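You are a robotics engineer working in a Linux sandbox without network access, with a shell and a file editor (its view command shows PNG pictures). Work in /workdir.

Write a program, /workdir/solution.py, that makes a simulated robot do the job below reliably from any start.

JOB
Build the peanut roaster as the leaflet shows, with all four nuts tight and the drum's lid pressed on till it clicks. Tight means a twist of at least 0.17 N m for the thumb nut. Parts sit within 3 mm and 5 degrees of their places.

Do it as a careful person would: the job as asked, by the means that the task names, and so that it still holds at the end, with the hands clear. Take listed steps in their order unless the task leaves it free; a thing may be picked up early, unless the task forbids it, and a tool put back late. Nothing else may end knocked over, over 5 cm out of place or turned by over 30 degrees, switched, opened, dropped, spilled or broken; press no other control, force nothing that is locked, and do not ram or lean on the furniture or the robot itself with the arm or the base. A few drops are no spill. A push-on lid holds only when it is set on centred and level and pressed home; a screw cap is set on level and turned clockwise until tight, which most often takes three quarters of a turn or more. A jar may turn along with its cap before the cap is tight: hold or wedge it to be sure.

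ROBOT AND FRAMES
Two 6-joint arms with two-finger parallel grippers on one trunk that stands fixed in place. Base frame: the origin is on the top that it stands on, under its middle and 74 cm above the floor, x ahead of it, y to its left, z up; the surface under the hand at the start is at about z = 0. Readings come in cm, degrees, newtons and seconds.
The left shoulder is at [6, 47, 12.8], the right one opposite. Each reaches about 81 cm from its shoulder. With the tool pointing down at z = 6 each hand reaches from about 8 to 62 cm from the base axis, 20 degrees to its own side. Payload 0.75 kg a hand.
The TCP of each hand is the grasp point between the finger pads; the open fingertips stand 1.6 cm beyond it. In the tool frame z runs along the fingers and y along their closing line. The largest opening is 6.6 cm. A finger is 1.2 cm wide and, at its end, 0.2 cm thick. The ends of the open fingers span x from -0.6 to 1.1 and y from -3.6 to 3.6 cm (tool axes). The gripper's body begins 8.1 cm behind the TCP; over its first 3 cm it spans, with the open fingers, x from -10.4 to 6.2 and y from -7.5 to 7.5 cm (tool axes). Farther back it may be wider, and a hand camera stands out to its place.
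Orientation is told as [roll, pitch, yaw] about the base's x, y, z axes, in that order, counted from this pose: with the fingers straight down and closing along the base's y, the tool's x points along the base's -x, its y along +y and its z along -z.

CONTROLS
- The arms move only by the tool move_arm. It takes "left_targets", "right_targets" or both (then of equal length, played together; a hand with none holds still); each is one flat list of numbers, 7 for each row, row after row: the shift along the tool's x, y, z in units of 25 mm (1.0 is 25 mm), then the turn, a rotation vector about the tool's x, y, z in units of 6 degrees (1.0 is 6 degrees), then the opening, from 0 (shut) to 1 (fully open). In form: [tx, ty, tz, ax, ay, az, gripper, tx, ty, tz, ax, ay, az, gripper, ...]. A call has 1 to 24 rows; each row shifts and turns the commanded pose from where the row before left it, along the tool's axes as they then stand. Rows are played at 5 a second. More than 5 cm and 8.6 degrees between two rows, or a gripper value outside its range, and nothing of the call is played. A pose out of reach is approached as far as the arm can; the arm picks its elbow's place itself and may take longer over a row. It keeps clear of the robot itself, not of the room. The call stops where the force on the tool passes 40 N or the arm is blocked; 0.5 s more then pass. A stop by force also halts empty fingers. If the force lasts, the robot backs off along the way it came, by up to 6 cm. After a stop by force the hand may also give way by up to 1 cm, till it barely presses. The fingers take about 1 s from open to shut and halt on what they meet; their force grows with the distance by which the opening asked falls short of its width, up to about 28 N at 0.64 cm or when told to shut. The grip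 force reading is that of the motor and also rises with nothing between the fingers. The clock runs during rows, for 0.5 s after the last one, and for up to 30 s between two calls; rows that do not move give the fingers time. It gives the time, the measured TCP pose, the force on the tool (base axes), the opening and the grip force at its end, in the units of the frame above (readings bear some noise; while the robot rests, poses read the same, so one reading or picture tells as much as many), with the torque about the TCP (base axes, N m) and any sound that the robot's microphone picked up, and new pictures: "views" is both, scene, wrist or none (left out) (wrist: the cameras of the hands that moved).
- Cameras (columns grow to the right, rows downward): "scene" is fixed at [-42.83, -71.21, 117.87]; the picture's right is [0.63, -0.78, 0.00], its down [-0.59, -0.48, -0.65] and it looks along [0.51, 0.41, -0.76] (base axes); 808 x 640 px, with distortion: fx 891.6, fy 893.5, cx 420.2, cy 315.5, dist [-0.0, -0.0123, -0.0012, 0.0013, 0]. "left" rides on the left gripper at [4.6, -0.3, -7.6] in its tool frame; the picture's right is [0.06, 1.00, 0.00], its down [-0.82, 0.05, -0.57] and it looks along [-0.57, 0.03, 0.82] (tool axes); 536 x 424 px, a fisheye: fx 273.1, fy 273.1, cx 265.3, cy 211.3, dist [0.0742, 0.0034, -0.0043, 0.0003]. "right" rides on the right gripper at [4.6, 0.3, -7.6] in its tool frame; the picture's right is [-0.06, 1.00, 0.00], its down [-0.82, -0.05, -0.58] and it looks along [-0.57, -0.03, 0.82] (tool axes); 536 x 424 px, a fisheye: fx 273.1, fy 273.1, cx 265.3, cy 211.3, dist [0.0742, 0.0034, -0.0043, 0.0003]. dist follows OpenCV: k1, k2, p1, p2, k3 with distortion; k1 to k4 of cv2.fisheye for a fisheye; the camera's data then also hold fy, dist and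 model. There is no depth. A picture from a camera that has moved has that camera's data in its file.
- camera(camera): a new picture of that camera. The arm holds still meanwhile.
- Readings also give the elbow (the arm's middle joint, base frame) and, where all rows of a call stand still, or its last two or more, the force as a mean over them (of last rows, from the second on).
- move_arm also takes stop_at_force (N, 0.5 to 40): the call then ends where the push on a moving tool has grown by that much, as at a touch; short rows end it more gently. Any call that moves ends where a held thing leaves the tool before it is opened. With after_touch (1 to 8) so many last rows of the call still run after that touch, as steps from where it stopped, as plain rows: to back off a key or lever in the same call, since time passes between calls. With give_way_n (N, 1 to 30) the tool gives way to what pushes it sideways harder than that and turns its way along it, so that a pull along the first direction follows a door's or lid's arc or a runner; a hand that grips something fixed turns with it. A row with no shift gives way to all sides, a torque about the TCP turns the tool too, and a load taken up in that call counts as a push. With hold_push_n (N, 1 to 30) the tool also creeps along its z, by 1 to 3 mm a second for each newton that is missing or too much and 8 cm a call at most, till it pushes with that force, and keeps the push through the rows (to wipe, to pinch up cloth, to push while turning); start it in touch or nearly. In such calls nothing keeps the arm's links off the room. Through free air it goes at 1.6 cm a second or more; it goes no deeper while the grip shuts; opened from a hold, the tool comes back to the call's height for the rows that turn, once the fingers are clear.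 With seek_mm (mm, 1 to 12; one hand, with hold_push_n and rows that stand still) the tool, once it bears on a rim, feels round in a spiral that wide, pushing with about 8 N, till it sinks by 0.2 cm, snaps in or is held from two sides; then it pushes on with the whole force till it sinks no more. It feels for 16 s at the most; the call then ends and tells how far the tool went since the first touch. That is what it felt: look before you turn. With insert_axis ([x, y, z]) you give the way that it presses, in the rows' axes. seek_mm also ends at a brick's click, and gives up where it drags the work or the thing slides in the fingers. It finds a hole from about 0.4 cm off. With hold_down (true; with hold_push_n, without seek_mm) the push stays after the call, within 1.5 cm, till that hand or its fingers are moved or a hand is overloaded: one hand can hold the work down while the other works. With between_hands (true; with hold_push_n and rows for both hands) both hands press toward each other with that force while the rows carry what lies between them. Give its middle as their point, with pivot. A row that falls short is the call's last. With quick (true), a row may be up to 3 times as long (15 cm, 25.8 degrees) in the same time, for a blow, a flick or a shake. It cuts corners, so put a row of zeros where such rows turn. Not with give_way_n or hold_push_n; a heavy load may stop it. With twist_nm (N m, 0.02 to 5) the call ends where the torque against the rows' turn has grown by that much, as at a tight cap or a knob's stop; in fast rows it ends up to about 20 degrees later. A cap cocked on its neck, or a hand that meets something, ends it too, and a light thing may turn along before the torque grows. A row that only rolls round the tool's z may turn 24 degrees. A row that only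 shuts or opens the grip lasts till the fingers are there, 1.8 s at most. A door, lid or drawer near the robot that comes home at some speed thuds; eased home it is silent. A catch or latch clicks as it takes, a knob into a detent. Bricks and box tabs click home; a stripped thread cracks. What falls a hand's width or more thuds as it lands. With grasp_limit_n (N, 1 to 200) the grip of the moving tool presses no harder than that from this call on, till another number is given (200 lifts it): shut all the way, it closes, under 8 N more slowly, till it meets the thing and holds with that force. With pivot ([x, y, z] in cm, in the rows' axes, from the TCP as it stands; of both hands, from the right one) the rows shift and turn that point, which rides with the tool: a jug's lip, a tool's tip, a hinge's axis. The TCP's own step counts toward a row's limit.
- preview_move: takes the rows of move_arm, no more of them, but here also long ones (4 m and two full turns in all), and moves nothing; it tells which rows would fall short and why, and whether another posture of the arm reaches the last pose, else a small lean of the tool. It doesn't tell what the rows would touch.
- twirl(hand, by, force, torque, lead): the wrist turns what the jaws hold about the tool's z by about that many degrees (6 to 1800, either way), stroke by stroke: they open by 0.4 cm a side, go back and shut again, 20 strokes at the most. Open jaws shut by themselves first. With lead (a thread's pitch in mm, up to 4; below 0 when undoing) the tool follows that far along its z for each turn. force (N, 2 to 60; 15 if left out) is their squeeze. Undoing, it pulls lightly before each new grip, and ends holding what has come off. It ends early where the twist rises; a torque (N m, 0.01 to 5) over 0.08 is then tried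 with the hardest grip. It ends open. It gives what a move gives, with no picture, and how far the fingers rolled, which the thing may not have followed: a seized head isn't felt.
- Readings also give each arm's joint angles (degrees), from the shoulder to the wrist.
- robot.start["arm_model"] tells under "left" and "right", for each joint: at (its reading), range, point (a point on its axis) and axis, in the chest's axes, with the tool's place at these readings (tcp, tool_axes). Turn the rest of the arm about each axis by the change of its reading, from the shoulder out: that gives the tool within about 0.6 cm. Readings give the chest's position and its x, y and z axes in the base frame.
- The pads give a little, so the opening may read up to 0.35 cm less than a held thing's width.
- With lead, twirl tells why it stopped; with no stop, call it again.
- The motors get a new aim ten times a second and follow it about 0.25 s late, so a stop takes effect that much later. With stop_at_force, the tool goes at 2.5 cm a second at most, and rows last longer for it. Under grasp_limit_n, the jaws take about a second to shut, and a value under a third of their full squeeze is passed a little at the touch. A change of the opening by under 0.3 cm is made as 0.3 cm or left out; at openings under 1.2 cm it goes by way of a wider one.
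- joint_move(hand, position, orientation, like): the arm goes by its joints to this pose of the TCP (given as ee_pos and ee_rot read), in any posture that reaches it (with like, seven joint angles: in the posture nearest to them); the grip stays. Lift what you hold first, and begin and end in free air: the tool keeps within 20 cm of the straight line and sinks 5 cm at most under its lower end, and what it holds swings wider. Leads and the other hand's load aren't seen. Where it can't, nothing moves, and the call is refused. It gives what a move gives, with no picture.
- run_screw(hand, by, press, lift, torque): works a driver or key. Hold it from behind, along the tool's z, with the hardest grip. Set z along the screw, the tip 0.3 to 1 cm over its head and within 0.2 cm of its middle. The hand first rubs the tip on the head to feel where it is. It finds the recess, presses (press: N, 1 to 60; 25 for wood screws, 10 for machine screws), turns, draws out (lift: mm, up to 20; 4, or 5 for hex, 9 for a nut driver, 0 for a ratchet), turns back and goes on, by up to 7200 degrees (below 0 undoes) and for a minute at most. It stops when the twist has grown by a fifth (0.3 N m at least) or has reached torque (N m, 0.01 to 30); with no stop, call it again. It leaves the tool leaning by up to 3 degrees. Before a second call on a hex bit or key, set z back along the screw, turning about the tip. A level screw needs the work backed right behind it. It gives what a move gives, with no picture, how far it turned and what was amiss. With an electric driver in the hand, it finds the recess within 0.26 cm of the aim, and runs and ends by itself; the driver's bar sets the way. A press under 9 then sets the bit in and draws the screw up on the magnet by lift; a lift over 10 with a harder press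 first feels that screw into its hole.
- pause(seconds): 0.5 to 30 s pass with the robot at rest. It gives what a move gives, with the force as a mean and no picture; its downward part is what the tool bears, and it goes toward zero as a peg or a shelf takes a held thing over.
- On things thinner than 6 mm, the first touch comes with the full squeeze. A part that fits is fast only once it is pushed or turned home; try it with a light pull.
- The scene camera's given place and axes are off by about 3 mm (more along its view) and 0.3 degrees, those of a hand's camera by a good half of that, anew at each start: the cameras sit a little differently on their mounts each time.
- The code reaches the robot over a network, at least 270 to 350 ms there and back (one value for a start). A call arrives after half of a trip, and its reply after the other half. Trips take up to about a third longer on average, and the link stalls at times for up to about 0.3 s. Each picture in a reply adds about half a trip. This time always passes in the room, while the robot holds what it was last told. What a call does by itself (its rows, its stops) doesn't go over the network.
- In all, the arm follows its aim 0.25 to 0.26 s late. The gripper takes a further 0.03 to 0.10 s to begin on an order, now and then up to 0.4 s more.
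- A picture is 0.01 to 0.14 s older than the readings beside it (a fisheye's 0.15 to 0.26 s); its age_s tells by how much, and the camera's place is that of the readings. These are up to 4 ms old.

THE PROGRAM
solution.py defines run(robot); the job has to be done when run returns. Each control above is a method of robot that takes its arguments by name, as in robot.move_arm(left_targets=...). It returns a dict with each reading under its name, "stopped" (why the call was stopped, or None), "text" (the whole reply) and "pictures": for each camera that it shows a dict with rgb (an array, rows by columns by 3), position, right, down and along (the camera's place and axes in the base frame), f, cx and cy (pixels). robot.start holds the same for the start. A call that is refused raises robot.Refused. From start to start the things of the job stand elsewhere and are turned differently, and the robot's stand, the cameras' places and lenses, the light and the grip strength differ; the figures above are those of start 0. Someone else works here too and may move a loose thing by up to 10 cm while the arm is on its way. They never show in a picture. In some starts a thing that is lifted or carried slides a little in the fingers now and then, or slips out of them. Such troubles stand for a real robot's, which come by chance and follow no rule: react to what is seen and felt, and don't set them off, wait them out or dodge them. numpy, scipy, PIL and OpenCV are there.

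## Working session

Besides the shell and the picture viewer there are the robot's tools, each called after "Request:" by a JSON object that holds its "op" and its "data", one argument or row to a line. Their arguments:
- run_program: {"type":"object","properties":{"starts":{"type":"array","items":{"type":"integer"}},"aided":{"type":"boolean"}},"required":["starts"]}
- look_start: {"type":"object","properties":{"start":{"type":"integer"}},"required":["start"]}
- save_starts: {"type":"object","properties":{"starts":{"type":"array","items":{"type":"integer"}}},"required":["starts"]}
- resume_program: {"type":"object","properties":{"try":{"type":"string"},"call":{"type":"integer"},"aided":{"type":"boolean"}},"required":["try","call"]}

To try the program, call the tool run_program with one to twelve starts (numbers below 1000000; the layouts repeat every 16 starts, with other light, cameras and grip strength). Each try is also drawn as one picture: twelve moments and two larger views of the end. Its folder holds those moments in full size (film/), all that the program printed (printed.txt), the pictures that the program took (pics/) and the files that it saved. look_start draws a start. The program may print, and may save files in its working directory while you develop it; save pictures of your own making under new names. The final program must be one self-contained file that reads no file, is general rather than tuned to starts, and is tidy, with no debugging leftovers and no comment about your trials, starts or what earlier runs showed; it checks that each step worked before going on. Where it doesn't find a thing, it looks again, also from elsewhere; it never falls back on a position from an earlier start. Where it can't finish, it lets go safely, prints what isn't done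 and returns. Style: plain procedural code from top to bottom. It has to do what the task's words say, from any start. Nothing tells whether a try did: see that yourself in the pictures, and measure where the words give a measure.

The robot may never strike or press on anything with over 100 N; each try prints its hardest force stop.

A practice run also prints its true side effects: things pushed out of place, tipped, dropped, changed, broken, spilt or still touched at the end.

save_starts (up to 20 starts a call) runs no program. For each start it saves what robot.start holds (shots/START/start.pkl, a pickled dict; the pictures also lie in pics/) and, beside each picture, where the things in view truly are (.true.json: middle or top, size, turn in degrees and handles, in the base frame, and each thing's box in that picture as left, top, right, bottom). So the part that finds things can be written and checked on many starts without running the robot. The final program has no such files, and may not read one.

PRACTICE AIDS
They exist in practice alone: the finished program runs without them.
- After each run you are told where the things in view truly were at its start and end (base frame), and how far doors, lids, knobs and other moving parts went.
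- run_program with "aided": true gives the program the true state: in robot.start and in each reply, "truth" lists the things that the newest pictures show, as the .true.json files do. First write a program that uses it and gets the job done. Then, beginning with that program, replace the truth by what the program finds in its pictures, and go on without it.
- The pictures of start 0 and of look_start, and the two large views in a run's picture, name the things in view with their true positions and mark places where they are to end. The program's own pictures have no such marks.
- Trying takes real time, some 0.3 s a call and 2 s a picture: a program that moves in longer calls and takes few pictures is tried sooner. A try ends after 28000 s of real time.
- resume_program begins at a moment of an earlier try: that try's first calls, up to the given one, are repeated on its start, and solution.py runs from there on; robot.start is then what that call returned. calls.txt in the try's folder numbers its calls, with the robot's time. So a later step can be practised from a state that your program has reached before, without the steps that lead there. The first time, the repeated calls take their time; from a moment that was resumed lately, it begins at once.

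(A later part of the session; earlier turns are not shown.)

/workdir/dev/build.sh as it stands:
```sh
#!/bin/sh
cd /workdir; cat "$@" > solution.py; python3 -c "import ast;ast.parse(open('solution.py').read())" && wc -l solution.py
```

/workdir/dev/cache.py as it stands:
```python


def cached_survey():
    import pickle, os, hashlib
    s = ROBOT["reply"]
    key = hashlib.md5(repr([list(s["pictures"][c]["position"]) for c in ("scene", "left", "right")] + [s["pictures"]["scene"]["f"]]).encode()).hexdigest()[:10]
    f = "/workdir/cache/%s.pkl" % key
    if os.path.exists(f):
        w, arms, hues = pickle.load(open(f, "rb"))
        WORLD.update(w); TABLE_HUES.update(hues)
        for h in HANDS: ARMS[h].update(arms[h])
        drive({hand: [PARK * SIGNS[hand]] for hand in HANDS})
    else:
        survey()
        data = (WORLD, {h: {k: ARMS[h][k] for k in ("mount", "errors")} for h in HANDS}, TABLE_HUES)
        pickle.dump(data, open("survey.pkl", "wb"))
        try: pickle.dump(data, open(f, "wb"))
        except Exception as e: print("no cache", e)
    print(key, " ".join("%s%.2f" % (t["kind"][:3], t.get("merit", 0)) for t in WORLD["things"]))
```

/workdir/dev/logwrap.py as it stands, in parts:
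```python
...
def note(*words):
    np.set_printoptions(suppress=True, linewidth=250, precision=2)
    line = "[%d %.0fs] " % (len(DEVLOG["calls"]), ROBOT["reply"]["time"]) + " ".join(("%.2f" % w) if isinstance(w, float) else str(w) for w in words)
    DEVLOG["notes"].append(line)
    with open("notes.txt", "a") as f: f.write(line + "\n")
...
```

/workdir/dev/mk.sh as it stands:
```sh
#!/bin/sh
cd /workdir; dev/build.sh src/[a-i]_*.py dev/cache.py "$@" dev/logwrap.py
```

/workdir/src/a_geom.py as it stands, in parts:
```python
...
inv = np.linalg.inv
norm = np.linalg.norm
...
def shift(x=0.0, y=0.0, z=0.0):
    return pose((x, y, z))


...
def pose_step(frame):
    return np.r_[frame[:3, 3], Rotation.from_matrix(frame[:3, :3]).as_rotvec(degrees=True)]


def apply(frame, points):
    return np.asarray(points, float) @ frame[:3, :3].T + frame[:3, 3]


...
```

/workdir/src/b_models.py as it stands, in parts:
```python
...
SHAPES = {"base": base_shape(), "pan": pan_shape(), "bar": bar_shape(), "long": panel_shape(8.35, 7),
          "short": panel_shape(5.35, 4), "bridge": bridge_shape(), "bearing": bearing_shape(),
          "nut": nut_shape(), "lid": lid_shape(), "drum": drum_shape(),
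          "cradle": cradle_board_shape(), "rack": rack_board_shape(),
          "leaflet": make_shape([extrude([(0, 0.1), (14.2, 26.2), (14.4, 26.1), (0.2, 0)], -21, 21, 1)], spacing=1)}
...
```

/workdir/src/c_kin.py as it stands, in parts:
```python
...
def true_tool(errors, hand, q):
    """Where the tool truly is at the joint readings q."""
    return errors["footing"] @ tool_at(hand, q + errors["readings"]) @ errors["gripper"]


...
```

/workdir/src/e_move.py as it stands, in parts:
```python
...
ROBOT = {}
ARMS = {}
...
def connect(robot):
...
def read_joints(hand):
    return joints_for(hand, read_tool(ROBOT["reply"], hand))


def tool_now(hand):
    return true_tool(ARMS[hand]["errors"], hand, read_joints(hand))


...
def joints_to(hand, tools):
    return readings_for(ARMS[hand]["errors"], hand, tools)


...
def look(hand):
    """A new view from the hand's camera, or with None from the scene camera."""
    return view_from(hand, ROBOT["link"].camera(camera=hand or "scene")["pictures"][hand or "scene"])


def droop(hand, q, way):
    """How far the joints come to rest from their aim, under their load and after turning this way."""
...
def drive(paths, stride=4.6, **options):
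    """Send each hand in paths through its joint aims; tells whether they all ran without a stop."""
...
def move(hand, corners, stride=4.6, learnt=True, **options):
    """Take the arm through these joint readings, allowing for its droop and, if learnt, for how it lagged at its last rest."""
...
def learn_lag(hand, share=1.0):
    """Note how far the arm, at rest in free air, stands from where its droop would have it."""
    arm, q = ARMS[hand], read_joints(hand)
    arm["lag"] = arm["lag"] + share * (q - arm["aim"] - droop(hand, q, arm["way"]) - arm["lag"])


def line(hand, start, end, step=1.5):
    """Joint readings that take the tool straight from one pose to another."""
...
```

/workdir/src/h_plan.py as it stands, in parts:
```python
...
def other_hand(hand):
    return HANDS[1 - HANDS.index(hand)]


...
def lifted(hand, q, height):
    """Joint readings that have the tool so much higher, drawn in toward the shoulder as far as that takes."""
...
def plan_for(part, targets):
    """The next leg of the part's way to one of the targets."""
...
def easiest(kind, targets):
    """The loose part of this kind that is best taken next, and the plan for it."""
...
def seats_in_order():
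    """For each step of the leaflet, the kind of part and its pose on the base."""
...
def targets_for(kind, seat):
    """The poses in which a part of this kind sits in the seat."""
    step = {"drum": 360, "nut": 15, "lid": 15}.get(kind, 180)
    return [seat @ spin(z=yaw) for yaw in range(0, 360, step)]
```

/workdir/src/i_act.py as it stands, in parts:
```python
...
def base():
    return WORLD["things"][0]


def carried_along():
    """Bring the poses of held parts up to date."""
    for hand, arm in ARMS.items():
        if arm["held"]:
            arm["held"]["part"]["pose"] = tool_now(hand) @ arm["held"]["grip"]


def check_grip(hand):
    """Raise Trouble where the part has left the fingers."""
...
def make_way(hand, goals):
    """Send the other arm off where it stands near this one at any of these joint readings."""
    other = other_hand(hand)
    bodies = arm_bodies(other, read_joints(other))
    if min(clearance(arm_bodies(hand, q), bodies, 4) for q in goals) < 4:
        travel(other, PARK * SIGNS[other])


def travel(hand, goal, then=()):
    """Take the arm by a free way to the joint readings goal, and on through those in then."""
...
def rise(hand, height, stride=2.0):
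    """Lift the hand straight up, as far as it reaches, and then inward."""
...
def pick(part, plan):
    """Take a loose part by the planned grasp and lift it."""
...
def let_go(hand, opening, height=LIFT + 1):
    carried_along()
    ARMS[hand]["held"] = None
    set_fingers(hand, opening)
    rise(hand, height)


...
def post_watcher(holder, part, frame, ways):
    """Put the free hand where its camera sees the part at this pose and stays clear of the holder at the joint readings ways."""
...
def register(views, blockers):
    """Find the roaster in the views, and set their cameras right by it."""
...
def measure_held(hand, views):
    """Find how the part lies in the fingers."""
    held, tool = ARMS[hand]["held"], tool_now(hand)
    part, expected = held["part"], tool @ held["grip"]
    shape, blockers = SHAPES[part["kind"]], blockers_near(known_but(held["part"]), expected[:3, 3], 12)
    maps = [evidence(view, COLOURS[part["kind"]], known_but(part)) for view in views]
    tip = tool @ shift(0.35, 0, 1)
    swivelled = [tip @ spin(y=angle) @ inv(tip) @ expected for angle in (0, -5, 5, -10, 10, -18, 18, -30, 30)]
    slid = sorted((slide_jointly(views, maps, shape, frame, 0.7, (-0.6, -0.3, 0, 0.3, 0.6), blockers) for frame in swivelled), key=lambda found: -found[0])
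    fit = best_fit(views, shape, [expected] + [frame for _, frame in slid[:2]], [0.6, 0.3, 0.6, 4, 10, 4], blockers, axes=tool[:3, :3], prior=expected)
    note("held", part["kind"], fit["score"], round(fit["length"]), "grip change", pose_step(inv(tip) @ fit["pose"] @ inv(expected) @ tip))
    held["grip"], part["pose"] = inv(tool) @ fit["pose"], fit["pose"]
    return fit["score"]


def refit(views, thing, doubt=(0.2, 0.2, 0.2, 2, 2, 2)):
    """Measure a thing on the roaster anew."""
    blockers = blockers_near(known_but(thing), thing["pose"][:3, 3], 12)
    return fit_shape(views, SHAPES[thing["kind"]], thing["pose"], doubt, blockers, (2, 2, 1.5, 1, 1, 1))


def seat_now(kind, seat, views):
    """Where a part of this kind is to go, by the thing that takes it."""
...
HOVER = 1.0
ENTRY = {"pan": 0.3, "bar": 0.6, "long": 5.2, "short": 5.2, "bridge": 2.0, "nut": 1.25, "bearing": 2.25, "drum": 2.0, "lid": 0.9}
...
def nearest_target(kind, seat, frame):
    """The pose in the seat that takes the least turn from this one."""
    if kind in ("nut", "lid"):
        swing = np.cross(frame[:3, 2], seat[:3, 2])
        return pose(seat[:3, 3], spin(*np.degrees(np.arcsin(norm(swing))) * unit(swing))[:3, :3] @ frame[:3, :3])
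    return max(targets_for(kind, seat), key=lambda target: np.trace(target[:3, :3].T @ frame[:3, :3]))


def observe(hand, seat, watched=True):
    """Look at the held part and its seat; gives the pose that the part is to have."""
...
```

```bash
cd /workdir && cat runs/009_start0/notes.txt | cut -c1-420; cat runs/009_start4/notes.txt; cat runs/009_start4/calls.txt
```

```text
[1 1s] PICK pan left [32.04 45.1   0.76]
[3 5s] look pan merit 1.02 0.69 moved [ 0.03 -0.02 -0.02  0.48  0.07 -0.01]
[5 9s] reach pan [-0.01 -0.06 -0.05  0.02 -0.06  0.1 ] [0.2, 0.3, 1.7]
[6 10s] shut pan 0.24 27.90
[13 28s] base 0.61 [ 0.04 -0.04 -0.05]
[13 28s]   cam left 0.57 516 [-0.01 -0.04 -0.06  0.04 -0.02 -0.01]
[13 28s]   cam right 0.58 2391 [ 0.01  0.06  0.04 -0.01 -0.08  0.06]
[13 28s] held pan 0.58 3090 grip change [-0.09  0.07 -0.06  0.4  -0.09  0.05]
[13 28s]   off [-0.1   0.32  1.43  0.05 -0.02 -0.26]
[14 32s] align [-0.04  0.12  0.68 -0.03 -0.21  0.34]
[15 35s] align [-0.11  0.05  0.65 -0.13  0.19  0.03]
[16 37s] align [ 0.04 -0.02  0.81  0.17 -0.01 -0.16]
[17 39s] down [ 0.06  0.   -0.06 -0.03 -0.11 -0.06] [-1.8, 3.5, 9.8]
[19 39s] base 0.67 [ 0.    0.   -0.08]
[19 39s]   cam left 0.66 897 [ 0.01 -0.01  0.04 -0.31  0.04 -0.04]
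[19 39s]   cam right 0.62 2601 [ 0.01  0.05  0.06 -0.07 -0.05  0.13]
[19 39s] held pan 0.59 2659 grip change [ 0.05 -0.1   0.03 -0.27  0.29  0.04]
[19 39s]   off [ 0.   -0.09 -0.07  0.24  0.17  0.04]
[23 45s] base 0.69 [-0.05 -0.01  0.15]
[23 45s]   cam left 0.70 1472 [-0.03 -0.01  0.02 -0.01  0.09 -0.07]
[23 45s]   cam right 0.62 2651 [ 0.05  0.05  0.06 -0.1  -0.05 -0.01]
[23 45s] RESULT pan 0.68 [ 0.07 -0.08 -0.05  0.05 -0.03  0.12]
[23 45s] PICK bar right [ 34.67 -18.69   0.08]
[26 54s] look bar merit 0.91 0.55 moved [-0.04 -0.02 -0.04 -0.04 -0.72 -0.13]
[28 58s] reach bar [-0.07  0.01 -0.07  0.17 -0.15  0.13] [-0.1, -0.5, 1.7]
[29 59s] shut bar 0.75 28.10
[35 72s] base 0.60 [-0.01  0.   -0.25]
[35 72s]   cam right 0.63 2153 [-0.03  0.09  0.05  0.08 -0.08  0.29]
[35 72s]   cam left 0.58 3340 [ 0.   -0.02  0.07 -0.08 -0.16 -0.04]
[35 72s] held bar 0.65 769 grip change [ 0.11 -0.07  0.13  3.44  0.4   0.35]
[35 72s]   off [ 0.21  0.01  1.65 -3.46 -0.02 -0.29]
[38 75s] base 0.63 [-0.01 -0.   -0.07]
[38 75s]   cam right 0.65 2557 [-0.02  0.1   0.02  0.05 -0.04  0.33]
[38 75s]   cam left 0.59 3416 [ 0.01 -0.02  0.05 -0.09 -0.14  0.01]
[38 75s] held bar 0.63 772 grip change [ 0.01 -0.01  0.01  0.12 -0.26  0.1 ]
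[38 75s]   off [-0.14  0.07  1.71  0.23 -0.3   0.15]
[39 79s] align [-0.06  0.09  0.95  0.24  0.04  0.11]
[40 82s] align [ 0.07 -0.08  1.11 -0.17 -0.08  0.08]
[41 84s] align [-0.03  0.04  0.92  0.25  0.12 -0.29]
[42 87s] align [ 0.07 -0.16  1.06 -0.17 -0.27  0.21]
[43 88s] down [ 0.1   0.   -0.06 -0.15  0.07  0.19] [-1.7, -2.9, 4.9]
[45 88s] base 0.59 [-0.01  0.    0.01]
[45 88s]   cam right 0.60 1560 [-0.05  0.13  0.09 -0.   -0.37  0.35]
[45 88s]   cam left 0.58 3172 [ 0.02 -0.01  0.02 -0.07 -0.13  0.01]
[45 88s] held bar 0.49 730 grip change [ 0.11 -0.06 -0.09 -0.19 -0.1   0.04]
[45 88s]   off [-0.04 -0.09 -0.01  0.05 -0.02  0.02]
[49 93s] base 0.59 [-0.01 -0.   -0.  ]
[49 93s]   cam right 0.62 3116 [-0.04  0.13  0.12 -0.05 -0.33  0.34]
[49 93s]   cam left 0.59 3489 [ 0.02 -0.01  0.   -0.05 -0.02 -0.02]
[49 93s] RESULT bar 0.57 [ 0.16 -0.06  0.02 -1.82  0.26 -0.17]
[49 93s] PICK bar right [ 23.14 -18.57   0.  ]
[51 97s] look bar merit 0.85 0.48 moved [ 0.03  0.01  0.01 -0.07  1.55  0.07]
[53 101s] reach bar [-0.04 -0.08 -0.08 -0.02 -0.01  0.47] [0.2, 1.2, 2.6]
[54 102s] shut bar 0.75 27.90
[61 116s] base 0.60 [-0.02  0.09  0.36]
[61 116s]   cam right 0.62 4133 [-0.06  0.02  0.07  0.14 -0.53 -0.03]
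[61 116s]   cam left 0.61 3180 [ 0.06 -0.11  0.01 -0.04 -0.11 -0.28]
[61 116s] held bar 0.63 818 grip change [ 0.03 -0.09  0.11 -1.94 -1.24 -0.08]
[61 116s]   off [ 0.11 -0.07  1.59  2.05 -1.6  -0.6 ]
[64 120s] base 0.60 [0.01 0.01 0.01]
[64 120s]   cam right 0.61 4120 [-0.06  0.02  0.06  0.01 -0.52 -0.06]
[64 120s]   cam left 0.61 3193 [ 0.05 -0.12  0.01 -0.06 -0.17 -0.28]
[64 120s] held bar 0.52 1045 grip change [-0.01  0.04  0.03 -1.92 -0.27  0.03]
[64 120s]   off [-0.05  0.09  1.73  2.12 -0.25  0.03]
[65 123s] align [ 0.05 -0.02  1.13 -0.06 -0.02 -0.36]
[66 126s] align [ 0.07  0.04  1.14 -0.19 -0.18  0.44]
[67 128s] align [-0.09  0.05  1.03  0.14  0.09 -0.25]
[68 130s] align [-0.02  0.04  0.92 -0.19 -0.07  0.56]
[69 132s] down [-0.01  0.03 -0.08  0.45  0.04 -0.03] [0.4, 1.1, 11.9]
[71 132s] base 0.58 [ 0.01  0.02 -0.1 ]
[71 132s]   cam right 0.63 3776 [-0.07  0.01  0.06 -0.06 -0.46  0.01]
[71 132s]   cam left 0.62 3016 [ 0.03 -0.14 -0.02  0.01  0.02 -0.19]
[71 132s] held bar 0.55 794 grip change [-0.   -0.04 -0.12  4.55  0.19  0.16]
[71 132s]   off [-0.04 -0.09  0.05 -4.1   0.23 -0.1 ]
[75 137s] base 0.63 [ 0.   -0.04  0.14]
[75 137s]   cam right 0.63 4243 [-0.02  0.03  0.07  0.12 -0.39 -0.02]
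[75 137s]   cam left 0.63 3408 [ 0.04 -0.11 -0.02 -0.01  0.05 -0.34]
[75 137s] RESULT bar 0.58 [-0.02 -0.09  0.03 -1.86  0.38 -0.61]
[75 137s] PICK bar right [ 19.86 -35.24   0.05]
[77 142s] look bar merit 1.06 0.70 moved [-0.07 -0.03 -0.03 -0.01  0.38 -0.04]
[79 146s] reach bar [-0.06 -0.04  0.05 -0.08 -0.17 -0.06] [-0.2, 0.5, 2.2]
[80 148s] shut bar 0.72 28.10
[87 162s] base 0.64 [-0.02 -0.03  0.11]
[87 162s]   cam right 0.60 3372 [-0.01  0.08 -0.02 -0.08 -0.51 -0.33]
[87 162s]   cam left 0.63 3010 [ 0.06 -0.07 -0.02 -0.05 -0.05 -0.41]
[87 162s] held bar 0.51 935 grip change [ 0.07 -0.09  0.12  0.23 -0.52  0.11]
[87 162s]   off [ 0.07  0.05  1.61 -0.01 -0.79 -0.38]
[88 166s] align [ 0.16 -0.07  1.19 -0.06 -0.01  0.22]
[89 169s] align [ 0.01 -0.08  0.93  0.07  0.06 -0.24]
[90 171s] align [ 0.14 -0.14  1.02 -0.44 -0.14 -0.06]
[91 174s] align [-0.07  0.15  1.2   0.17  0.06 -0.08]
[92 175s] down [ 0.07  0.02 -0.04 -0.03 -0.01  0.05] [-2.5, -1.9, 6.8]
[94 175s] base 0.63 [-0.05 -0.01  0.02]
[94 175s]   cam right 0.58 2870 [-0.06  0.09  0.02 -0.1  -0.57 -0.11]
[94 175s]   cam left 0.67 3021 [ 0.09 -0.06 -0.03 -0.05  0.03 -0.39]
[94 175s] held bar 0.55 739 grip change [-0.01  0.   -0.11  1.51 -0.04  0.08]
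[94 175s]   off [ 0.09 -0.07  0.07 -1.53 -0.06  0.09]
[98 180s] base 0.63 [ 0.04  0.02 -0.02]
[98 180s]   cam right 0.59 4264 [-0.03  0.08  0.06 -0.02 -0.51 -0.22]
[98 180s]   cam left 0.67 3413 [ 0.05 -0.08 -0.03 -0.05  0.04 -0.44]
[98 180s] RESULT bar 0.58 [ 0.12 -0.07  0.03 -1.65  0.15 -0.34]
[98 180s] PICK bar right [ 25.79 -44.41   0.92]
[100 186s] look bar merit 1.00 0.64 moved [ 0.04  0.08 -0.03  0.28  0.13 -0.39]
[102 190s] reach bar [-0.08  0.12 -0.1  -0.11 -0.16  0.23] [-0.3, -0.3, 2.1]
[103 192s] shut bar 0.75 27.50
[110 207s] base 0.61 [-0.03  0.1   0.09]
[110 207s]   cam right 0.58 3712 [-0.    0.02  0.01  0.07 -0.1   0.01]
[110 207s]   cam left 0.64 2815 [ 0.06 -0.16 -0.02  0.04 -0.01 -0.39]
[110 207s] held bar 0.61 873 grip change [-0.05 -0.01  0.03 -1.46  0.52  0.23]
[110 207s]   off [ 0.05  0.05  1.73  1.61  0.42 -0.31]
[111 211s] align [ 0.16 -0.1   1.24  0.12 -0.21 -0.22]
[112 213s] align [0.02 0.01 1.22 0.29 0.23 0.26]
[113 215s] down [ 0.11  0.04 -0.03  0.13 -0.09 -0.1 ] [1.5, 0.7, 5.7]
[115 215s] base 0.60 [-0.04 -0.    0.05]
[115 215s]   cam right 0.55 3345 [-0.    0.01  0.01  0.02 -0.05  0.05]
[115 215s]   cam left 0.64 2696 [ 0.1  -0.16 -0.04 -0.01  0.05 -0.44]
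[115 215s] held bar 0.49 955 grip change [ 0.03  0.05 -0.06  1.05  0.62 -0.08]
[115 215s]   off [ 0.07  0.03  0.03 -0.92  0.52 -0.02]
[119 220s] base 0.63 [ 0.04 -0.04 -0.15]
[119 220s]   cam right 0.62 4281 [-0.02  0.04  0.06  0.09 -0.49 -0.13]
[119 220s]   cam left 0.65 3216 [ 0.08 -0.12 -0.05 -0.02 -0.01 -0.36]
[119 220s] RESULT bar 0.54 [ 0.1  -0.05 -0.   -0.8   0.1  -0.33]
[119 220s] PICK long right [ 41.37 -22.65   1.06]
[121 224s] look long merit 1.06 0.69 moved [-0.05  0.09  0.01 -0.15  0.06 -0.16]
[123 228s] reach long [ 0.01  0.   -0.07 -0.27 -0.18  0.13] [0.2, -0.1, 1.2]
[124 230s] shut long 0.24 28.60
[129 237s] base 0.65 [-0.02 -0.06  0.02]
[129 237s]   cam right 0.56 3129 [ 0.01  0.03  0.04 -0.28 -0.09  0.02]
[129 237s]   cam left 0.68 3649 [ 0.1  -0.06 -0.04 -0.02  0.   -0.41]
[129 237s] held long 0.67 1329 grip change [-0.18  0.1  -0.03  0.19  0.31  0.17]
[129 237s]   off [ 0.11 -0.01  6.13 -0.21  0.69 -0.38]
[130 240s] align [-0.08 -0.01  5.42 -0.05 -0.18  0.15]
[131 242s] align [ 0.13 -0.09  6.68 -0.26 -0.79 -0.18]
[132 243s] align [-0.09 -0.13  6.4  -0.37 -0.3  -0.27]
[133 244s] align [-0.02 -0.03  5.71 -0.15 -0.18  0.1 ]
[134 247s] down [-0.06  0.1   3.35  0.32  0.49 -0.16] [-2.7, -4.1, -1.8]
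[136 247s] base 0.65 [0.01 0.   0.02]
[136 247s]   cam right 0.53 3161 [ 0.01  0.01  0.   -0.35 -0.17  0.02]
[136 247s]   cam left 0.68 3556 [ 0.08 -0.06 -0.04 -0.01  0.01 -0.4 ]
[136 247s] held long 0.65 1228 grip change [-0.06 -0.03  0.03  0.16  0.36 -0.05]
[136 247s]   off [-0.01  0.07  3.32  0.16  0.85 -0.12]
[137 251s] home [ 0.01  0.06 -0.01  0.28  1.01 -0.26] [-1.8, -5.3, 18.0]
[141 255s] base 0.62 [-0.08 -0.03 -0.27]
[141 255s]   cam right 0.56 3395 [ 0.01  0.07  0.17 -0.19 -0.05  0.23]
[141 255s]   cam left 0.67 3577 [ 0.16 -0.03 -0.04 -0.01  0.   -0.16]
[141 255s] RESULT long 0.68 [ 0.05  0.05  0.03 -0.49  0.17  0.08]
[141 255s] PICK long right [ 41.38 -26.44   1.09]
[143 260s] look long merit 1.08 0.72 moved [-0.17  0.04 -0.03 -0.08 -0.42 -0.04]
[145 264s] reach long [-0.15  0.11 -0.15  0.05 -0.27  0.11] [1.1, -0.2, 1.3]
[146 266s] shut long 0.24 27.90
[152 276s] base 0.65 [ 0.07  0.01 -0.37]
[152 276s]   cam right 0.51 3508 [ 0.02  0.02 -0.05  0.19  0.05  0.21]
[152 276s]   cam left 0.69 3484 [ 0.02 -0.05 -0.1  -0.42  0.07  0.05]
[152 276s] held long 0.64 1646 grip change [-0.28 -0.01 -0.15 -0.41 -5.92  0.08]
[152 276s]   off [ 0.61 -0.19  6.4   0.25 -6.34  0.09]
[155 280s] base 0.64 [0.02 0.01 0.09]
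[155 280s]   cam right 0.53 4113 [ 0.04  0.01 -0.01  0.16  0.    0.08]
[155 280s]   cam left 0.69 3494 [ 0.   -0.07 -0.1  -0.4   0.06 -0.04]
[155 280s] held long 0.64 1623 grip change [ 0.07  0.02  0.02  0.05 -1.6   0.1 ]
[155 280s]   off [-0.18  0.07  5.97 -0.07 -1.28 -0.24]
[156 284s] align [ 0.1  -0.21  5.51 -0.3   0.32 -0.07]
[157 286s] align [-0.1   0.12  5.1   0.32  0.13 -0.04]
[158 288s] align [-0.1  -0.23  6.12 -0.29  0.13 -0.01]
[159 291s] align [ 0.24  0.08  5.69  0.02 -0.58 -0.04]
[160 292s] down [ 0.07  0.04  4.36 -0.06 -0.39  0.03] [-1.0, -0.3, 2.7]
[162 292s] base 0.63 [-0.03 -0.01 -0.02]
[162 292s]   cam right 0.48 4101 [ 0.02  0.02 -0.04  0.09  0.01  0.09]
[162 292s]   cam left 0.68 3444 [ 0.03 -0.06 -0.11 -0.41  0.05 -0.02]
[162 292s] held long 0.67 1789 grip change [  0.01   0.02   0.01   0.09 -19.02  -0.01]
[162 292s]   off [  1.1    0.05   4.58  -0.08 -19.41   0.16]
[163 297s] home [  1.65  -0.05   2.37  -1.08 -21.76   0.47] [-3.4, -8.7, 28.7]
[167 300s] base 0.62 [0.02 0.01 0.06]
[167 300s]   cam right 0.50 4830 [ 0.03  0.01 -0.    0.22 -0.07  0.01]
[167 300s]   cam left 0.68 3332 [ 0.04 -0.07 -0.14 -0.23  0.02  0.03]
[167 300s] RESULT long 0.41 [ 0.03  0.01 -0.06  0.12  0.25 -0.17]
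[1 3s] PICK pan left [35.37 38.8   1.01]
[3 6s] look pan merit 0.94 0.57 moved [ 0.05 -0.05  0.05 -0.01 -0.1  -0.1 ]
[5 10s] reach pan [-0.24  0.08 -0.09 -0.15 -0.1   0.12] [1.3, -0.2, 1.5]
[7 13s] reach pan [ 0.02 -0.02 -0.12 -0.35 -0.01  0.12] [1.1, 1.0, 3.1]
[8 15s] shut pan 0.25 33.00
[11 22s] STOPPED move_arm stopped in row 5 (left hand): the held thing left the tool; the commanded pose is now the measured one
1 3.2 s move_arm
2 6.1 s move_arm
3 6.4 s camera
4 8.5 s move_arm
5 10.2 s move_arm
6 11.7 s move_arm
7 13.4 s move_arm
8 14.9 s move_arm
9 16.8 s move_arm
10 21.5 s move_arm
11 23.8 s move_arm
```

View /workdir/runs/009_start0/film.png

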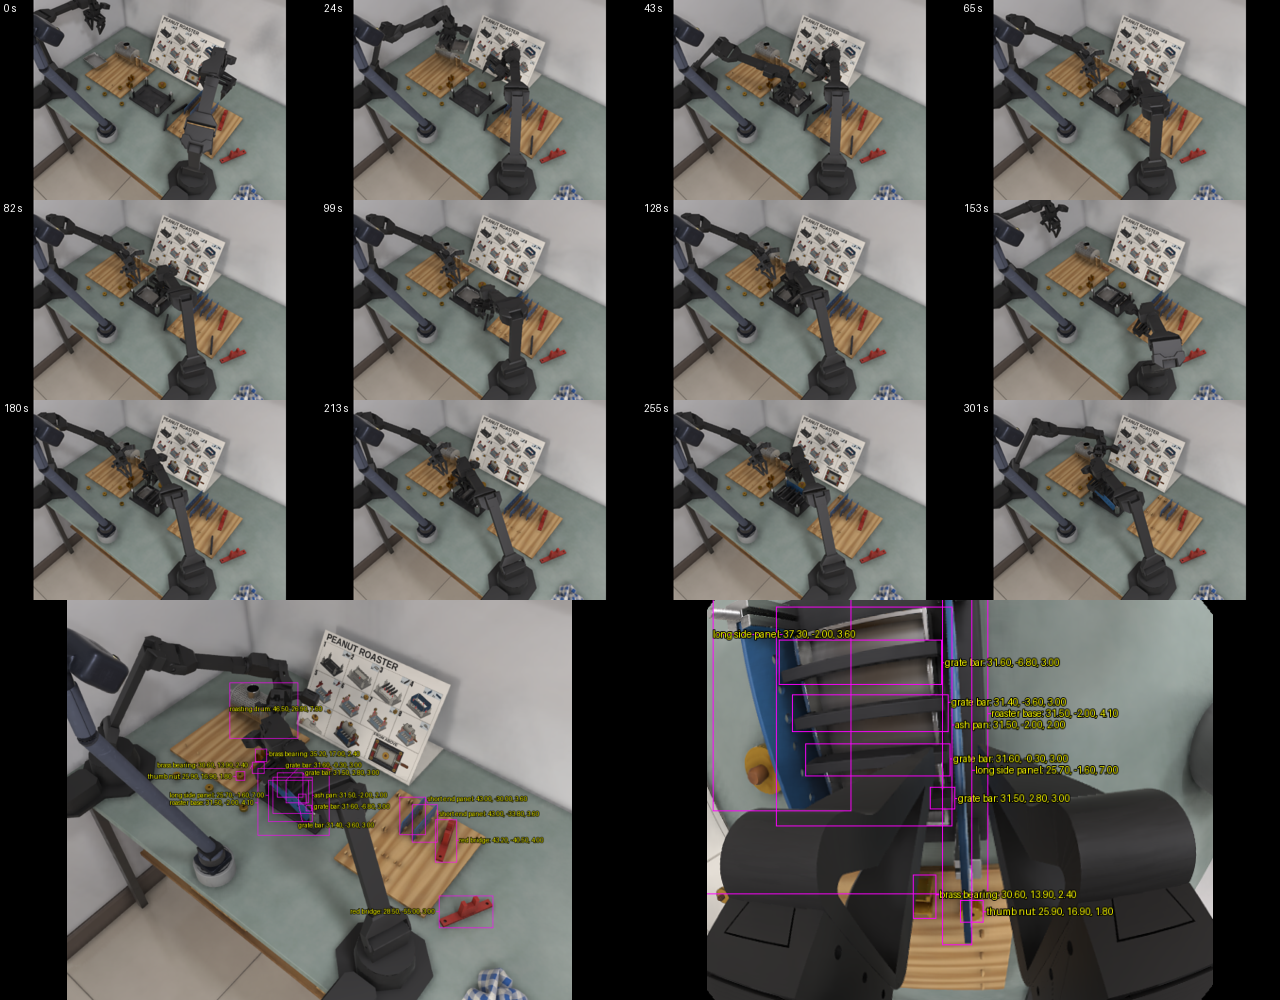

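View /workdir/runs/009_start4/film.png

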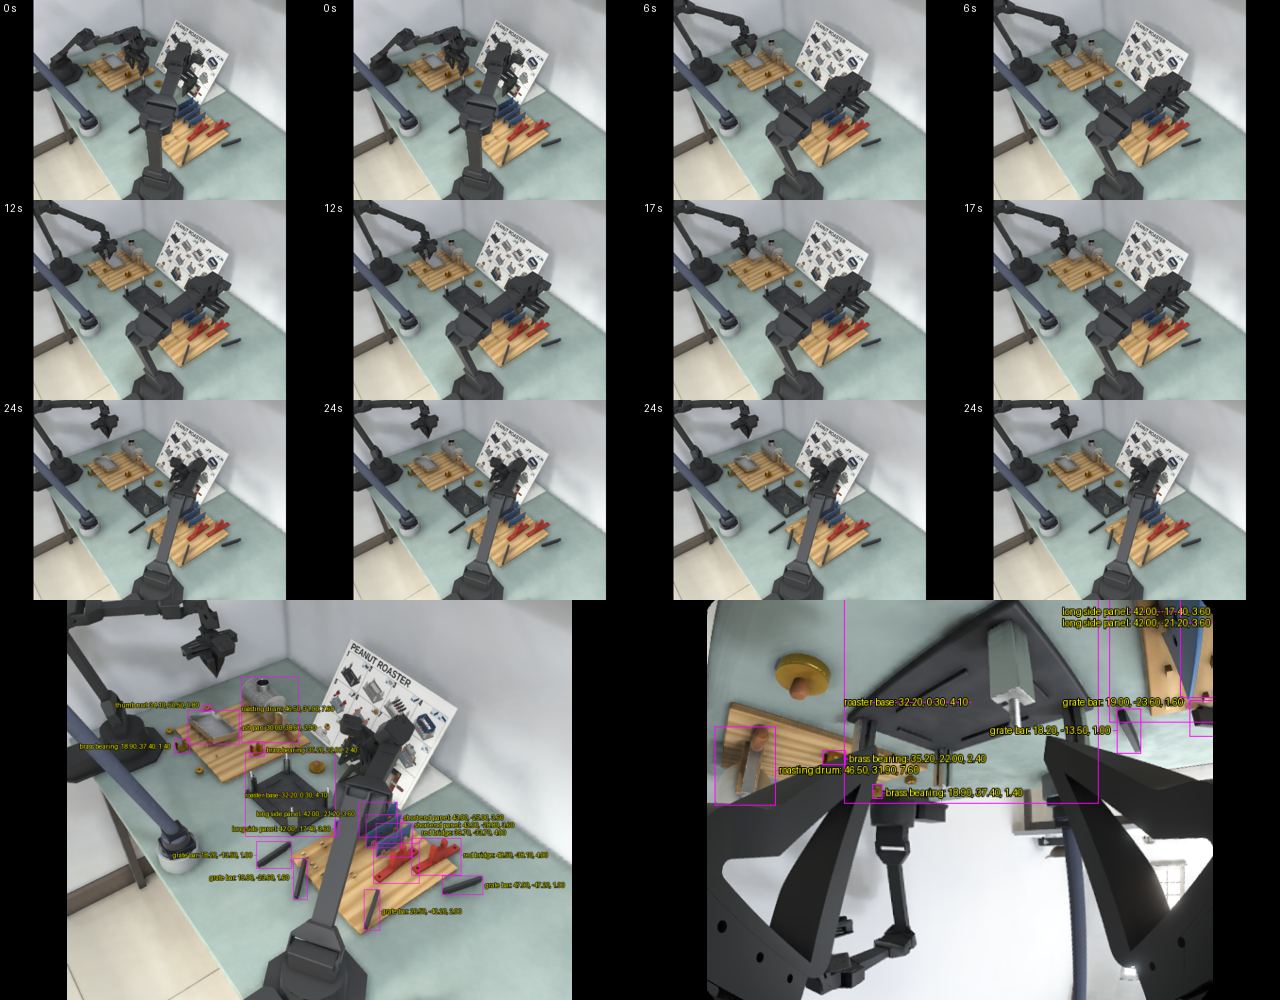

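```bash
cd /workdir && python - <<'E'
import pickle,numpy as np
L=pickle.load(open('runs/009_start4/log.pkl','rb'))
for i,(n,kw,r) in enumerate(L['calls']):
    if i>=7:
        print(i+1,n,r.get('text','')[:900].replace('\n',' | '))
        for t in r.get('truth') or []:
            if 'pan' in t['name']: print(t)
        for k,v in kw.items():
            if 'targets' in k: print(np.round(np.array(v).reshape(-1,7),2))
E
cat runs/009_start4/printed.txt | tail -5; ls runs/009_start4/film
```

```text
8 move_arm time: 14.9 | left_ee_pos: [30.83, 38.59, 3.18] | left_ee_rot: [-1.1, -0.7, -91.6] | left_ft_force: [-0.3, 0.1, 2.8] | left_mean force: [-0.14, 0.08, 2.62] | left_ft_torque: [-0.06, 0.07, 0.02] | left_grip_width: 0.25 | left_finger_force: 33.0 | left_joint angles: [18.0, -3.5, 0.0, 135.2, 1.3, 49.2, -74.5] | left_elbow: [9.9, 45.71, 43.1] | right_ee_pos: [33.7, -41.99, 23.11] | right_ee_rot: [0.3, 0.3, 9.8] | right_ft_force: [3.6, 0.8, 2.6] | right_mean force: [3.8, 1.06, 1.95] | right_ft_torque: [-0.03, 0.1, -0.04] | right_grip_width: 6.6 | right_finger_force: 0.1 | right_joint angles: [10.0, -14.5, 0.0, 105.0, 0.3, 89.8, 0.1] | right_elbow: [4.31, -47.3, 43.3] | left joints allow a turn about the tool's z of: [100.0, -250.0] | chest position: [-0.0, -0.0, 12.8] | chest axes: [[1.0, 0.0, 0.0], [0.0, 1.0, 0.0], [0.0, 0.0, 1.0]]
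{'name': 'ash pan', 'centre': [35.1, 38.8, 2.0], 'size': [14.5, 8.8, 2.0], 'yaw': -90.0, 'tilt': 0, 'foot_top_z': [1.0, 3.0]}
{'name': 'long side panel', 'centre': [42.0, -17.4, 3.6], 'size': [16.7, 0.3, 5.1], 'yaw': 0.0, 'tilt': 1, 'foot_top_z': [1.0, 6.1]}
{'name': 'short end panel', 'centre': [43.0, -25.0, 3.6], 'size': [10.7, 0.3, 5.1], 'yaw': 0.0, 'tilt': 1, 'foot_top_z': [1.0, 6.1]}
{'name': 'long side panel', 'centre': [42.0, -21.2, 3.6], 'size': [16.7, 0.3, 5.1], 'yaw': 0.0, 'tilt': 1, 'foot_top_z': [1.0, 6.1]}
{'name': 'short end panel', 'centre': [43.0, -28.8, 3.6], 'size': [10.7, 0.3, 5.1], 'yaw': 0.0, 'tilt': 1, 'foot_top_z': [1.0, 6.1]}
[[ 0.  0.  0. -0. -0. -0.  0.]]
9 move_arm time: 16.8 | left_ee_pos: [30.78, 38.34, 9.18] | left_ee_rot: [-0.8, -1.7, -91.9] | left_ft_force: [1.1, -0.6, -5.1] | left_ft_torque: [-0.02, -0.03, -0.02] | left_grip_width: 0.25 | left_finger_force: 33.2 | left_joint angles: [17.9, -11.4, 0.0, 129.7, 2.1, 62.0, -75.1] | left_elbow: [5.91, 47.0, 43.4] | right_ee_pos: [33.7, -41.99, 23.11] | right_ee_rot: [0.3, 0.3, 9.8] | right_ft_force: [3.5, 1.8, 1.5] | right_ft_torque: [-0.02, 0.11, 0.02] | right_grip_width: 6.6 | right_finger_force: 0.0 | right_joint angles: [10.0, -14.5, 0.0, 105.0, 0.3, 89.8, 0.1] | right_elbow: [4.31, -47.3, 43.3] | left joints allow a turn about the tool's z of: [100.0, -250.0] | chest position: [-0.0, -0.0, 12.8] | chest axes: [[1.0, 0.0, 0.0], [0.0, 1.0, 0.0], [0.0, 0.0, 1.0]]
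{'name': 'ash pan', 'centre': [35.1, 38.6, 8.0], 'size': [14.5, 8.8, 2.0], 'yaw': -90.0, 'tilt': 1, 'foot_top_z': [6.9, 9.2]}
{'name': 'long side panel', 'centre': [42.0, -17.4, 3.6], 'size': [16.7, 0.3, 5.1], 'yaw': 0.0, 'tilt': 1, 'foot_top_z': [1.0, 6.1]}
{'name': 'short end panel', 'centre': [43.0, -25.0, 3.6], 'size': [10.7, 0.3, 5.1], 'yaw': 0.0, 'tilt': 1, 'foot_top_z': [1.0, 6.1]}
{'name': 'long side panel', 'centre': [42.0, -21.2, 3.6], 'size': [16.7, 0.3, 5.1], 'yaw': 0.0, 'tilt': 1, 'foot_top_z': [1.0, 6.1]}
{'name': 'short end panel', 'centre': [43.0, -28.8, 3.6], 'size': [10.7, 0.3, 5.1], 'yaw': 0.0, 'tilt': 1, 'foot_top_z': [1.0, 6.1]}
[[-0.09  0.16 -0.5  -0.15 -0.11  0.01  0.  ]
 [-0.09  0.14 -0.51 -0.15 -0.11  0.01  0.  ]
 [-0.01 -0.01 -0.6   0.   -0.01  0.01  0.  ]
 [-0.01 -0.01 -0.6   0.   -0.01  0.01  0.  ]
 [-0.01 -0.01 -0.6   0.   -0.    0.01  0.  ]]
10 move_arm time: 21.5 | left_ee_pos: [30.78, 38.34, 9.2] | left_ee_rot: [-0.8, -1.7, -91.9] | left_ft_force: [0.1, 0.2, -5.0] | left_ft_torque: [0.0, -0.07, 0.02] | left_grip_width: 0.25 | left_finger_force: 33.2 | left_joint angles: [17.8, -11.4, 0.0, 129.7, 2.1, 62.0, -75.1] | left_elbow: [5.91, 47.0, 43.4] | right_ee_pos: [42.73, -7.97, 10.82] | right_ee_rot: [-1.3, -41.1, 141.8] | right_ft_force: [-7.4, -4.6, -1.1] | right_ft_torque: [0.0, -0.13, -0.06] | right_grip_width: 6.6 | right_finger_force: 0.1 | right_joint angles: [33.1, 47.1, 0.0, 48.6, 39.3, 96.5, -107.9] | right_elbow: [27.81, -32.78, 28.89] | right joints allow a turn about the tool's z of: [280.0, -60.0] | chest position: [-0.0, -0.0, 12.8] | chest axes: [[1.0, 0.0, 0.0], [0.0, 1.0, 0.0], [0.0, 0.0, 1.0]]
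{'name': 'ash pan', 'centre': [35.1, 38.6, 8.0], 'size': [14.5, 8.8, 2.0], 'yaw': -90.0, 'tilt': 1, 'foot_top_z': [6.9, 9.1]}
{'name': 'long side panel', 'centre': [42.0, -17.4, 3.6], 'size': [16.7, 0.3, 5.1], 'yaw': 0.0, 'tilt': 1, 'foot_top_z': [1.0, 6.1]}
{'name': 'short end panel', 'centre': [43.0, -25.0, 3.6], 'size': [10.7, 0.3, 5.1], 'yaw': 0.0, 'tilt': 1, 'foot_top_z': [1.0, 6.1]}
{'name': 'long side panel', 'centre': [42.0, -21.2, 3.6], 'size': [16.7, 0.3, 5.1], 'yaw': 0.0, 'tilt': 1, 'foot_top_z': [1.0, 6.1]}
{'name': 'short end panel', 'centre': [43.0, -28.8, 3.6], 'size': [10.7, 0.3, 5.1], 'yaw': 0.0, 'tilt': 1, 'foot_top_z': [1.0, 6.1]}
[[-0.67  0.61  0.04 -0.4   0.1  -1.29  1.  ]
 [-0.73  0.54  0.09 -0.4   0.07 -1.29  1.  ]
 [-0.78  0.47  0.14 -0.41  0.03 -1.29  1.  ]
 [-0.81  0.39  0.2  -0.41 -0.   -1.29  1.  ]
 [-0.84  0.3   0.25 -0.41 -0.04 -1.29  1.  ]
 [-0.85  0.21  0.31 -0.4  -0.08 -1.29  1.  ]
 [-0.85  0.11  0.36 -0.4  -0.11 -1.28  1.  ]
 [-0.84  0.02  0.41 -0.39 -0.15 -1.28  1.  ]
 [-0.81 -0.07  0.47 -0.37 -0.18 -1.28  1.  ]
 [-0.76 -0.16  0.52 -0.36 -0.22 -1.28  1.  ]
 [-0.71 -0.23  0.57 -0.34 -0.25 -1.27  1.  ]
 [-0.64 -0.3   0.61 -0.31 -0.28 -1.27  1.  ]
 [-0.56 -0.35  0.66 -0.28 -0.31 -1.26  1.  ]
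 [-0.48 -0.39  0.7  -0.25 -0.34 -1.26  1.  ]
 [-0.39 -0.42  0.73 -0.22 -0.36 -1.25  1.  ]
 [-0.3  -0.42  0.77 -0.19 -0.39 -1.25  1.  ]
 [-0.22 -0.42  0.8  -0.15 -0.4  -1.24  1.  ]]
11 move_arm time: 23.8 | left_ee_pos: [32.23, 35.64, 22.03] | left_ee_rot: [0.4, -2.9, -92.1] | left_ft_force: [0.5, -0.6, 0.4] | left_ft_torque: [0.03, 0.04, -0.03] | left_grip_width: 0.0 | left_finger_force: 23.2 | left_joint angles: [21.6, -14.8, 0.0, 107.3, 2.6, 86.1, -70.7] | left_elbow: [4.19, 47.71, 43.31] | right_ee_pos: [42.71, -7.95, 10.92] | right_ee_rot: [-1.3, -41.3, 141.9] | right_ft_force: [-0.8, -0.4, 0.2] | right_ft_torque: [-0.09, 0.04, 0.01] | right_grip_width: 6.6 | right_finger_force: 0.0 | right_joint angles: [33.1, 47.2, 0.0, 48.4, 39.4, 96.7, -107.9] | right_elbow: [27.8, -32.81, 28.8] | left joints allow a turn about the tool's z of: [100.0, -240.0] | chest position: [-0.0, -0.0, 12.8] | chest axes: [[1.0, 0.0, 0.0], [0.0, 1.0, 0.0], [0.0, 0.0, 1.0]] | stopped in row 5 (left hand): the held thing left the tool; the commanded pose is now the measured one
{'name': 'ash pan', 'centre': [30.0, 38.6, 2.9], 'size': [14.5, 8.8, 2.0], 'yaw': -85.0, 'tilt': 12, 'foot_top_z': [1.0, 4.8]}
{'name': 'long side panel', 'centre': [42.0, -17.4, 3.6], 'size': [16.7, 0.3, 5.1], 'yaw': 0.0, 'tilt': 1, 'foot_top_z': [1.0, 6.1]}
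{'name': 'short end panel', 'centre': [43.0, -25.0, 3.6], 'size': [10.7, 0.3, 5.1], 'yaw': 0.0, 'tilt': 1, 'foot_top_z': [1.0, 6.1]}
{'name': 'long side panel', 'centre': [42.0, -21.2, 3.6], 'size': [16.7, 0.3, 5.1], 'yaw': 0.0, 'tilt': 1, 'foot_top_z': [1.0, 6.1]}
{'name': 'short end panel', 'centre': [43.0, -28.8, 3.6], 'size': [10.7, 0.3, 5.1], 'yaw': 0.0, 'tilt': 1, 'foot_top_z': [1.0, 6.1]}
[[-0.12  0.19 -1.56 -0.02 -0.05  0.02  0.  ]
 [-0.06 -0.03 -1.62 -0.02 -0.05  0.03  0.  ]
 [-0.01 -0.25 -1.65 -0.02 -0.05  0.04  0.  ]
 [-1.07  0.72 -0.05  0.04  0.01 -0.05  0.  ]
 [-1.2   0.61  0.04  0.04  0.02 -0.05  0.  ]
 [-1.3   0.47  0.13  0.04  0.02 -0.05  0.  ]
 [-1.39  0.32  0.22  0.03  0.02 -0.05  0.  ]
 [-1.46  0.15  0.3   0.03  0.03 -0.05  0.  ]
 [-1.51 -0.03  0.39  0.03  0.03 -0.05  0.  ]
 [-1.53 -0.22  0.47  0.02  0.03 -0.05  0.  ]
 [-1.52 -0.42  0.55  0.02  0.03 -0.05  0.  ]
 [-1.48 -0.61  0.62  0.01  0.04 -0.05  0.  ]
 [-1.41 -0.81  0.69  0.01  0.04 -0.05  0.  ]
 [-1.32 -0.99  0.76  0.    0.04 -0.05  0.  ]
 [ 0.08 -0.    1.8   0.04  0.08 -0.02  0.  ]]
  File "solution.py", line 1499, in check_grip
    raise Trouble("the %s slipped out" % held["part"]["kind"])
<run_path>.Trouble: the pan slipped out

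real 31 cpu 2
00_0s.png
01_0s.png
02_6s.png
03_6s.png
04_12s.png
05_12s.png
06_17s.png
07_17s.png
08_24s.png
09_24s.png
10_24s.png
11_24s.png
```

```bash
cd /workdir
python - <<'E'
import re
s=open('/workdir/src/i_act.py').read()
s=s.replace("[0.6, 0.3, 0.6, 4, 10, 4], blockers, axes=tool[:3, :3], prior=expected)","[0.6, 0.2, 0.6, 1, 10, 1], blockers, axes=tool[:3, :3], prior=expected)")
open('/workdir/src/i_act.py','w').write(s)
E
cat > dev/x2.py <<'E'


def offset(hand, target):
    carried_along()
    return pose_step(inv(target) @ ARMS[hand]["held"]["part"]["pose"])


def tool_for(hand, frame):
    return frame @ inv(ARMS[hand]["held"]["grip"])


def effects(hand, target):
    """How a degree of each joint shifts and turns the held part, in the target's axes."""
    q, grip = read_joints(hand), ARMS[hand]["held"]["grip"]
    steps = [pose_step(inv(target) @ true_tool(ARMS[hand]["errors"], hand, q + nudge) @ grip) for nudge in np.vstack([np.zeros(6), 0.1 * np.eye(6)])]
    return 10 * (np.array(steps[1:]) - steps[0]).T


def slide(hand, target, spot, press=0.0, stride=0.13):
    arm, q, slopes = ARMS[hand], read_joints(hand), effects(hand, target)
    turn = np.zeros(6)
    if spot is not None:
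        turn[3:] = np.linalg.solve(slopes[[0, 1, 5], 3:], spot - offset(hand, target)[[0, 1, 5]])
    way = np.sign(turn) * (np.abs(turn) > 0.04)
    sides = (way > 0).astype(int), np.arange(6)
    aim = np.where(way != 0, q + turn + arm["slack"][sides], arm["aim"])
    aim[1] -= press / slopes[2, 1]
    drive({hand: [aim]}, stride)
    moved, slack = (read_joints(hand) - q) * way > 0.04, arm["aim"] - read_joints(hand)
    arm["slack"][sides] = np.where(way != 0, np.clip(slack + 0.15 * way * ~moved, arm["free"][sides] - 1.2, arm["free"][sides] + 1.2), arm["slack"][sides])
    check_grip(hand)
    e = offset(hand, target)
    note("  slide", spot, press, "->", e, "F", ROBOT["reply"][hand + "_ft_force"], "aim-q", slack, "dq", read_joints(hand) - q, tru(hand))
    return e


def tru(hand):
    p = ARMS[hand]["held"]["part"]
    ts = [t for t in ROBOT["reply"].get("truth") or [] if norm(np.array(t["centre"]) - apply(p["pose"], SHAPES[p["kind"]]["middle"])) < 2 and "base" not in t["name"]]
    return (ts[0]["foot_top_z"], ts[0]["tilt"]) if ts else ""


def touch_down(hand, target, height):
    arm = ARMS[hand]
    move(hand, line(hand, tool_now(hand), tool_for(hand, shift(z=height + 0.3) @ target)), 0.5)
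    q = read_joints(hand)
    arm["free"] = np.array([-droop(hand, q, way * np.ones(6)) + way * 0.1 for way in (-1, 1)])
    arm["slack"] = arm["free"].copy()
    note("  near", offset(hand, target), ROBOT["reply"][hand + "_ft_force"], arm["aim"] - q)
    for _ in range(6):
        gap = offset(hand, target)[2] - height
        slide(hand, target, None, max(gap, 0) + 0.2 if gap > 0.08 else 0.25)
        if gap <= 0.08:
            break


def ends_of(hand, target):
    part = ARMS[hand]["held"]["part"]
    half = SHAPES[part["kind"]]["corners"][:, 0].max()
    return apply(inv(target) @ part["pose"], [[half, 0, 0], [-half, 0, 0]]), half


def insert(part, plan, seat):
    hand, kind = plan["hand"], part["kind"]
    held, entry = ARMS[hand]["held"], ENTRY[kind]
    target = plan["target"]
    hover = joints_to(hand, tool_for(hand, shift(z=entry + 3) @ target))
    above = lifted(hand, hover, 3)
    make_way(hand, [hover, above])
    watched = post_watcher(hand, part, shift(z=entry + HOVER) @ target, [hover, above, lifted(hand, hover, 7), joints_to(hand, tool_for(hand, target))])
    travel(hand, above)
    move(hand, [hover], 1.2); learn_lag(hand, 0.6)
    note("q", read_joints(hand))
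    target = observe(hand, seat, watched)
    move(hand, [joints_to(hand, tool_for(hand, shift(z=entry + 4.5) @ target @ shift(y=0.5))), joints_to(hand, tool_for(hand, shift(z=entry + 2.6) @ target @ shift(y=0.5)))], 1.0); learn_lag(hand, 0.6)
    touch_down(hand, target @ shift(y=0.5), entry)
    top = offset(hand, target)[2]
    target = observe(hand, seat, watched)
    top = offset(hand, target)[2]
    side = 1
    for along in (0, 0.1, -0.1, 0.05, -0.05, 0.15, -0.15):
        for spot in ([along, side * 0.25, 0], [along, -side * 0.25, 0]):
            e = slide(hand, target, np.array(spot), 0.03)
            if e[2] < top - 0.1: break
        side = -side
        if e[2] < top - 0.1: break
    for k in range(5):
        target = observe(hand, seat, watched)
        ends, half = ends_of(hand, target)
        note("ENDS", ends[0], ends[1])
        if ends[:, 2].max() < entry - 0.12 or ends[:, 2].min() < entry - 1.3 or ends[:, 2].min() > entry - 0.1: break
        s = 1 if ends[0, 2] < ends[1, 2] else -1
        u = 0.2 * (-1 if ends[:, 1][ends[:, 2].argmax()] > 0 else 1)
        slide(hand, target, np.array([s * 0.12, -u / 2, s * np.degrees(u / 2 / half)]), 0.0)
        slide(hand, target, np.array([s * 0.12, u / 2, -s * np.degrees(u / 2 / half)]), 0.15)
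    if ends[:, 2].max() > entry - 0.12:
        note("FAILED", kind); rise(hand, 4); return False
    for depth in (2.5, -0.4):
        move(hand, line(hand, tool_now(hand), tool_for(hand, shift(z=depth) @ target)), 0.6)
        note("home", offset(hand, target), ROBOT["reply"][hand + "_ft_force"], tru(hand))
    let_go(hand, plan["release"])
    part["pose"] = target
    views = [look(hand), look(other_hand(hand))]
    register(views, [(SHAPES[kind], target)])
    target = nearest_target(kind, seat_now(kind, seat, views), target); part["pose"] = target
    fit = refit(views, part, (0.3, 0.3, 0.3, 3, 3, 3))
    note("RESULT", kind, fit["score"], pose_step(inv(target) @ fit["pose"]))
    part.update(pose=fit["pose"], seat=inv(base()["pose"]) @ fit["pose"], meant=nearest_target(kind, seat, inv(base()["pose"]) @ fit["pose"]))
    return True


def run(robot):
    connect(robot)
    cached_survey()
    for kind, seat in seats_in_order()[5:9]:
        targets = targets_for(kind, base()["pose"] @ seat)
        part, plan = easiest(kind, targets)
        if not plan.get("final"): note("skip", kind); continue
        note("PICK", kind, plan["hand"], part["pose"][:3, 3])
        pick(part, plan)
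        plan = plan_for(part, targets)
        if not insert(part, plan, seat) and not insert(part, plan, seat): return
E
dev/mk.sh dev/x2.py
```

```text
1919 solution.py
```

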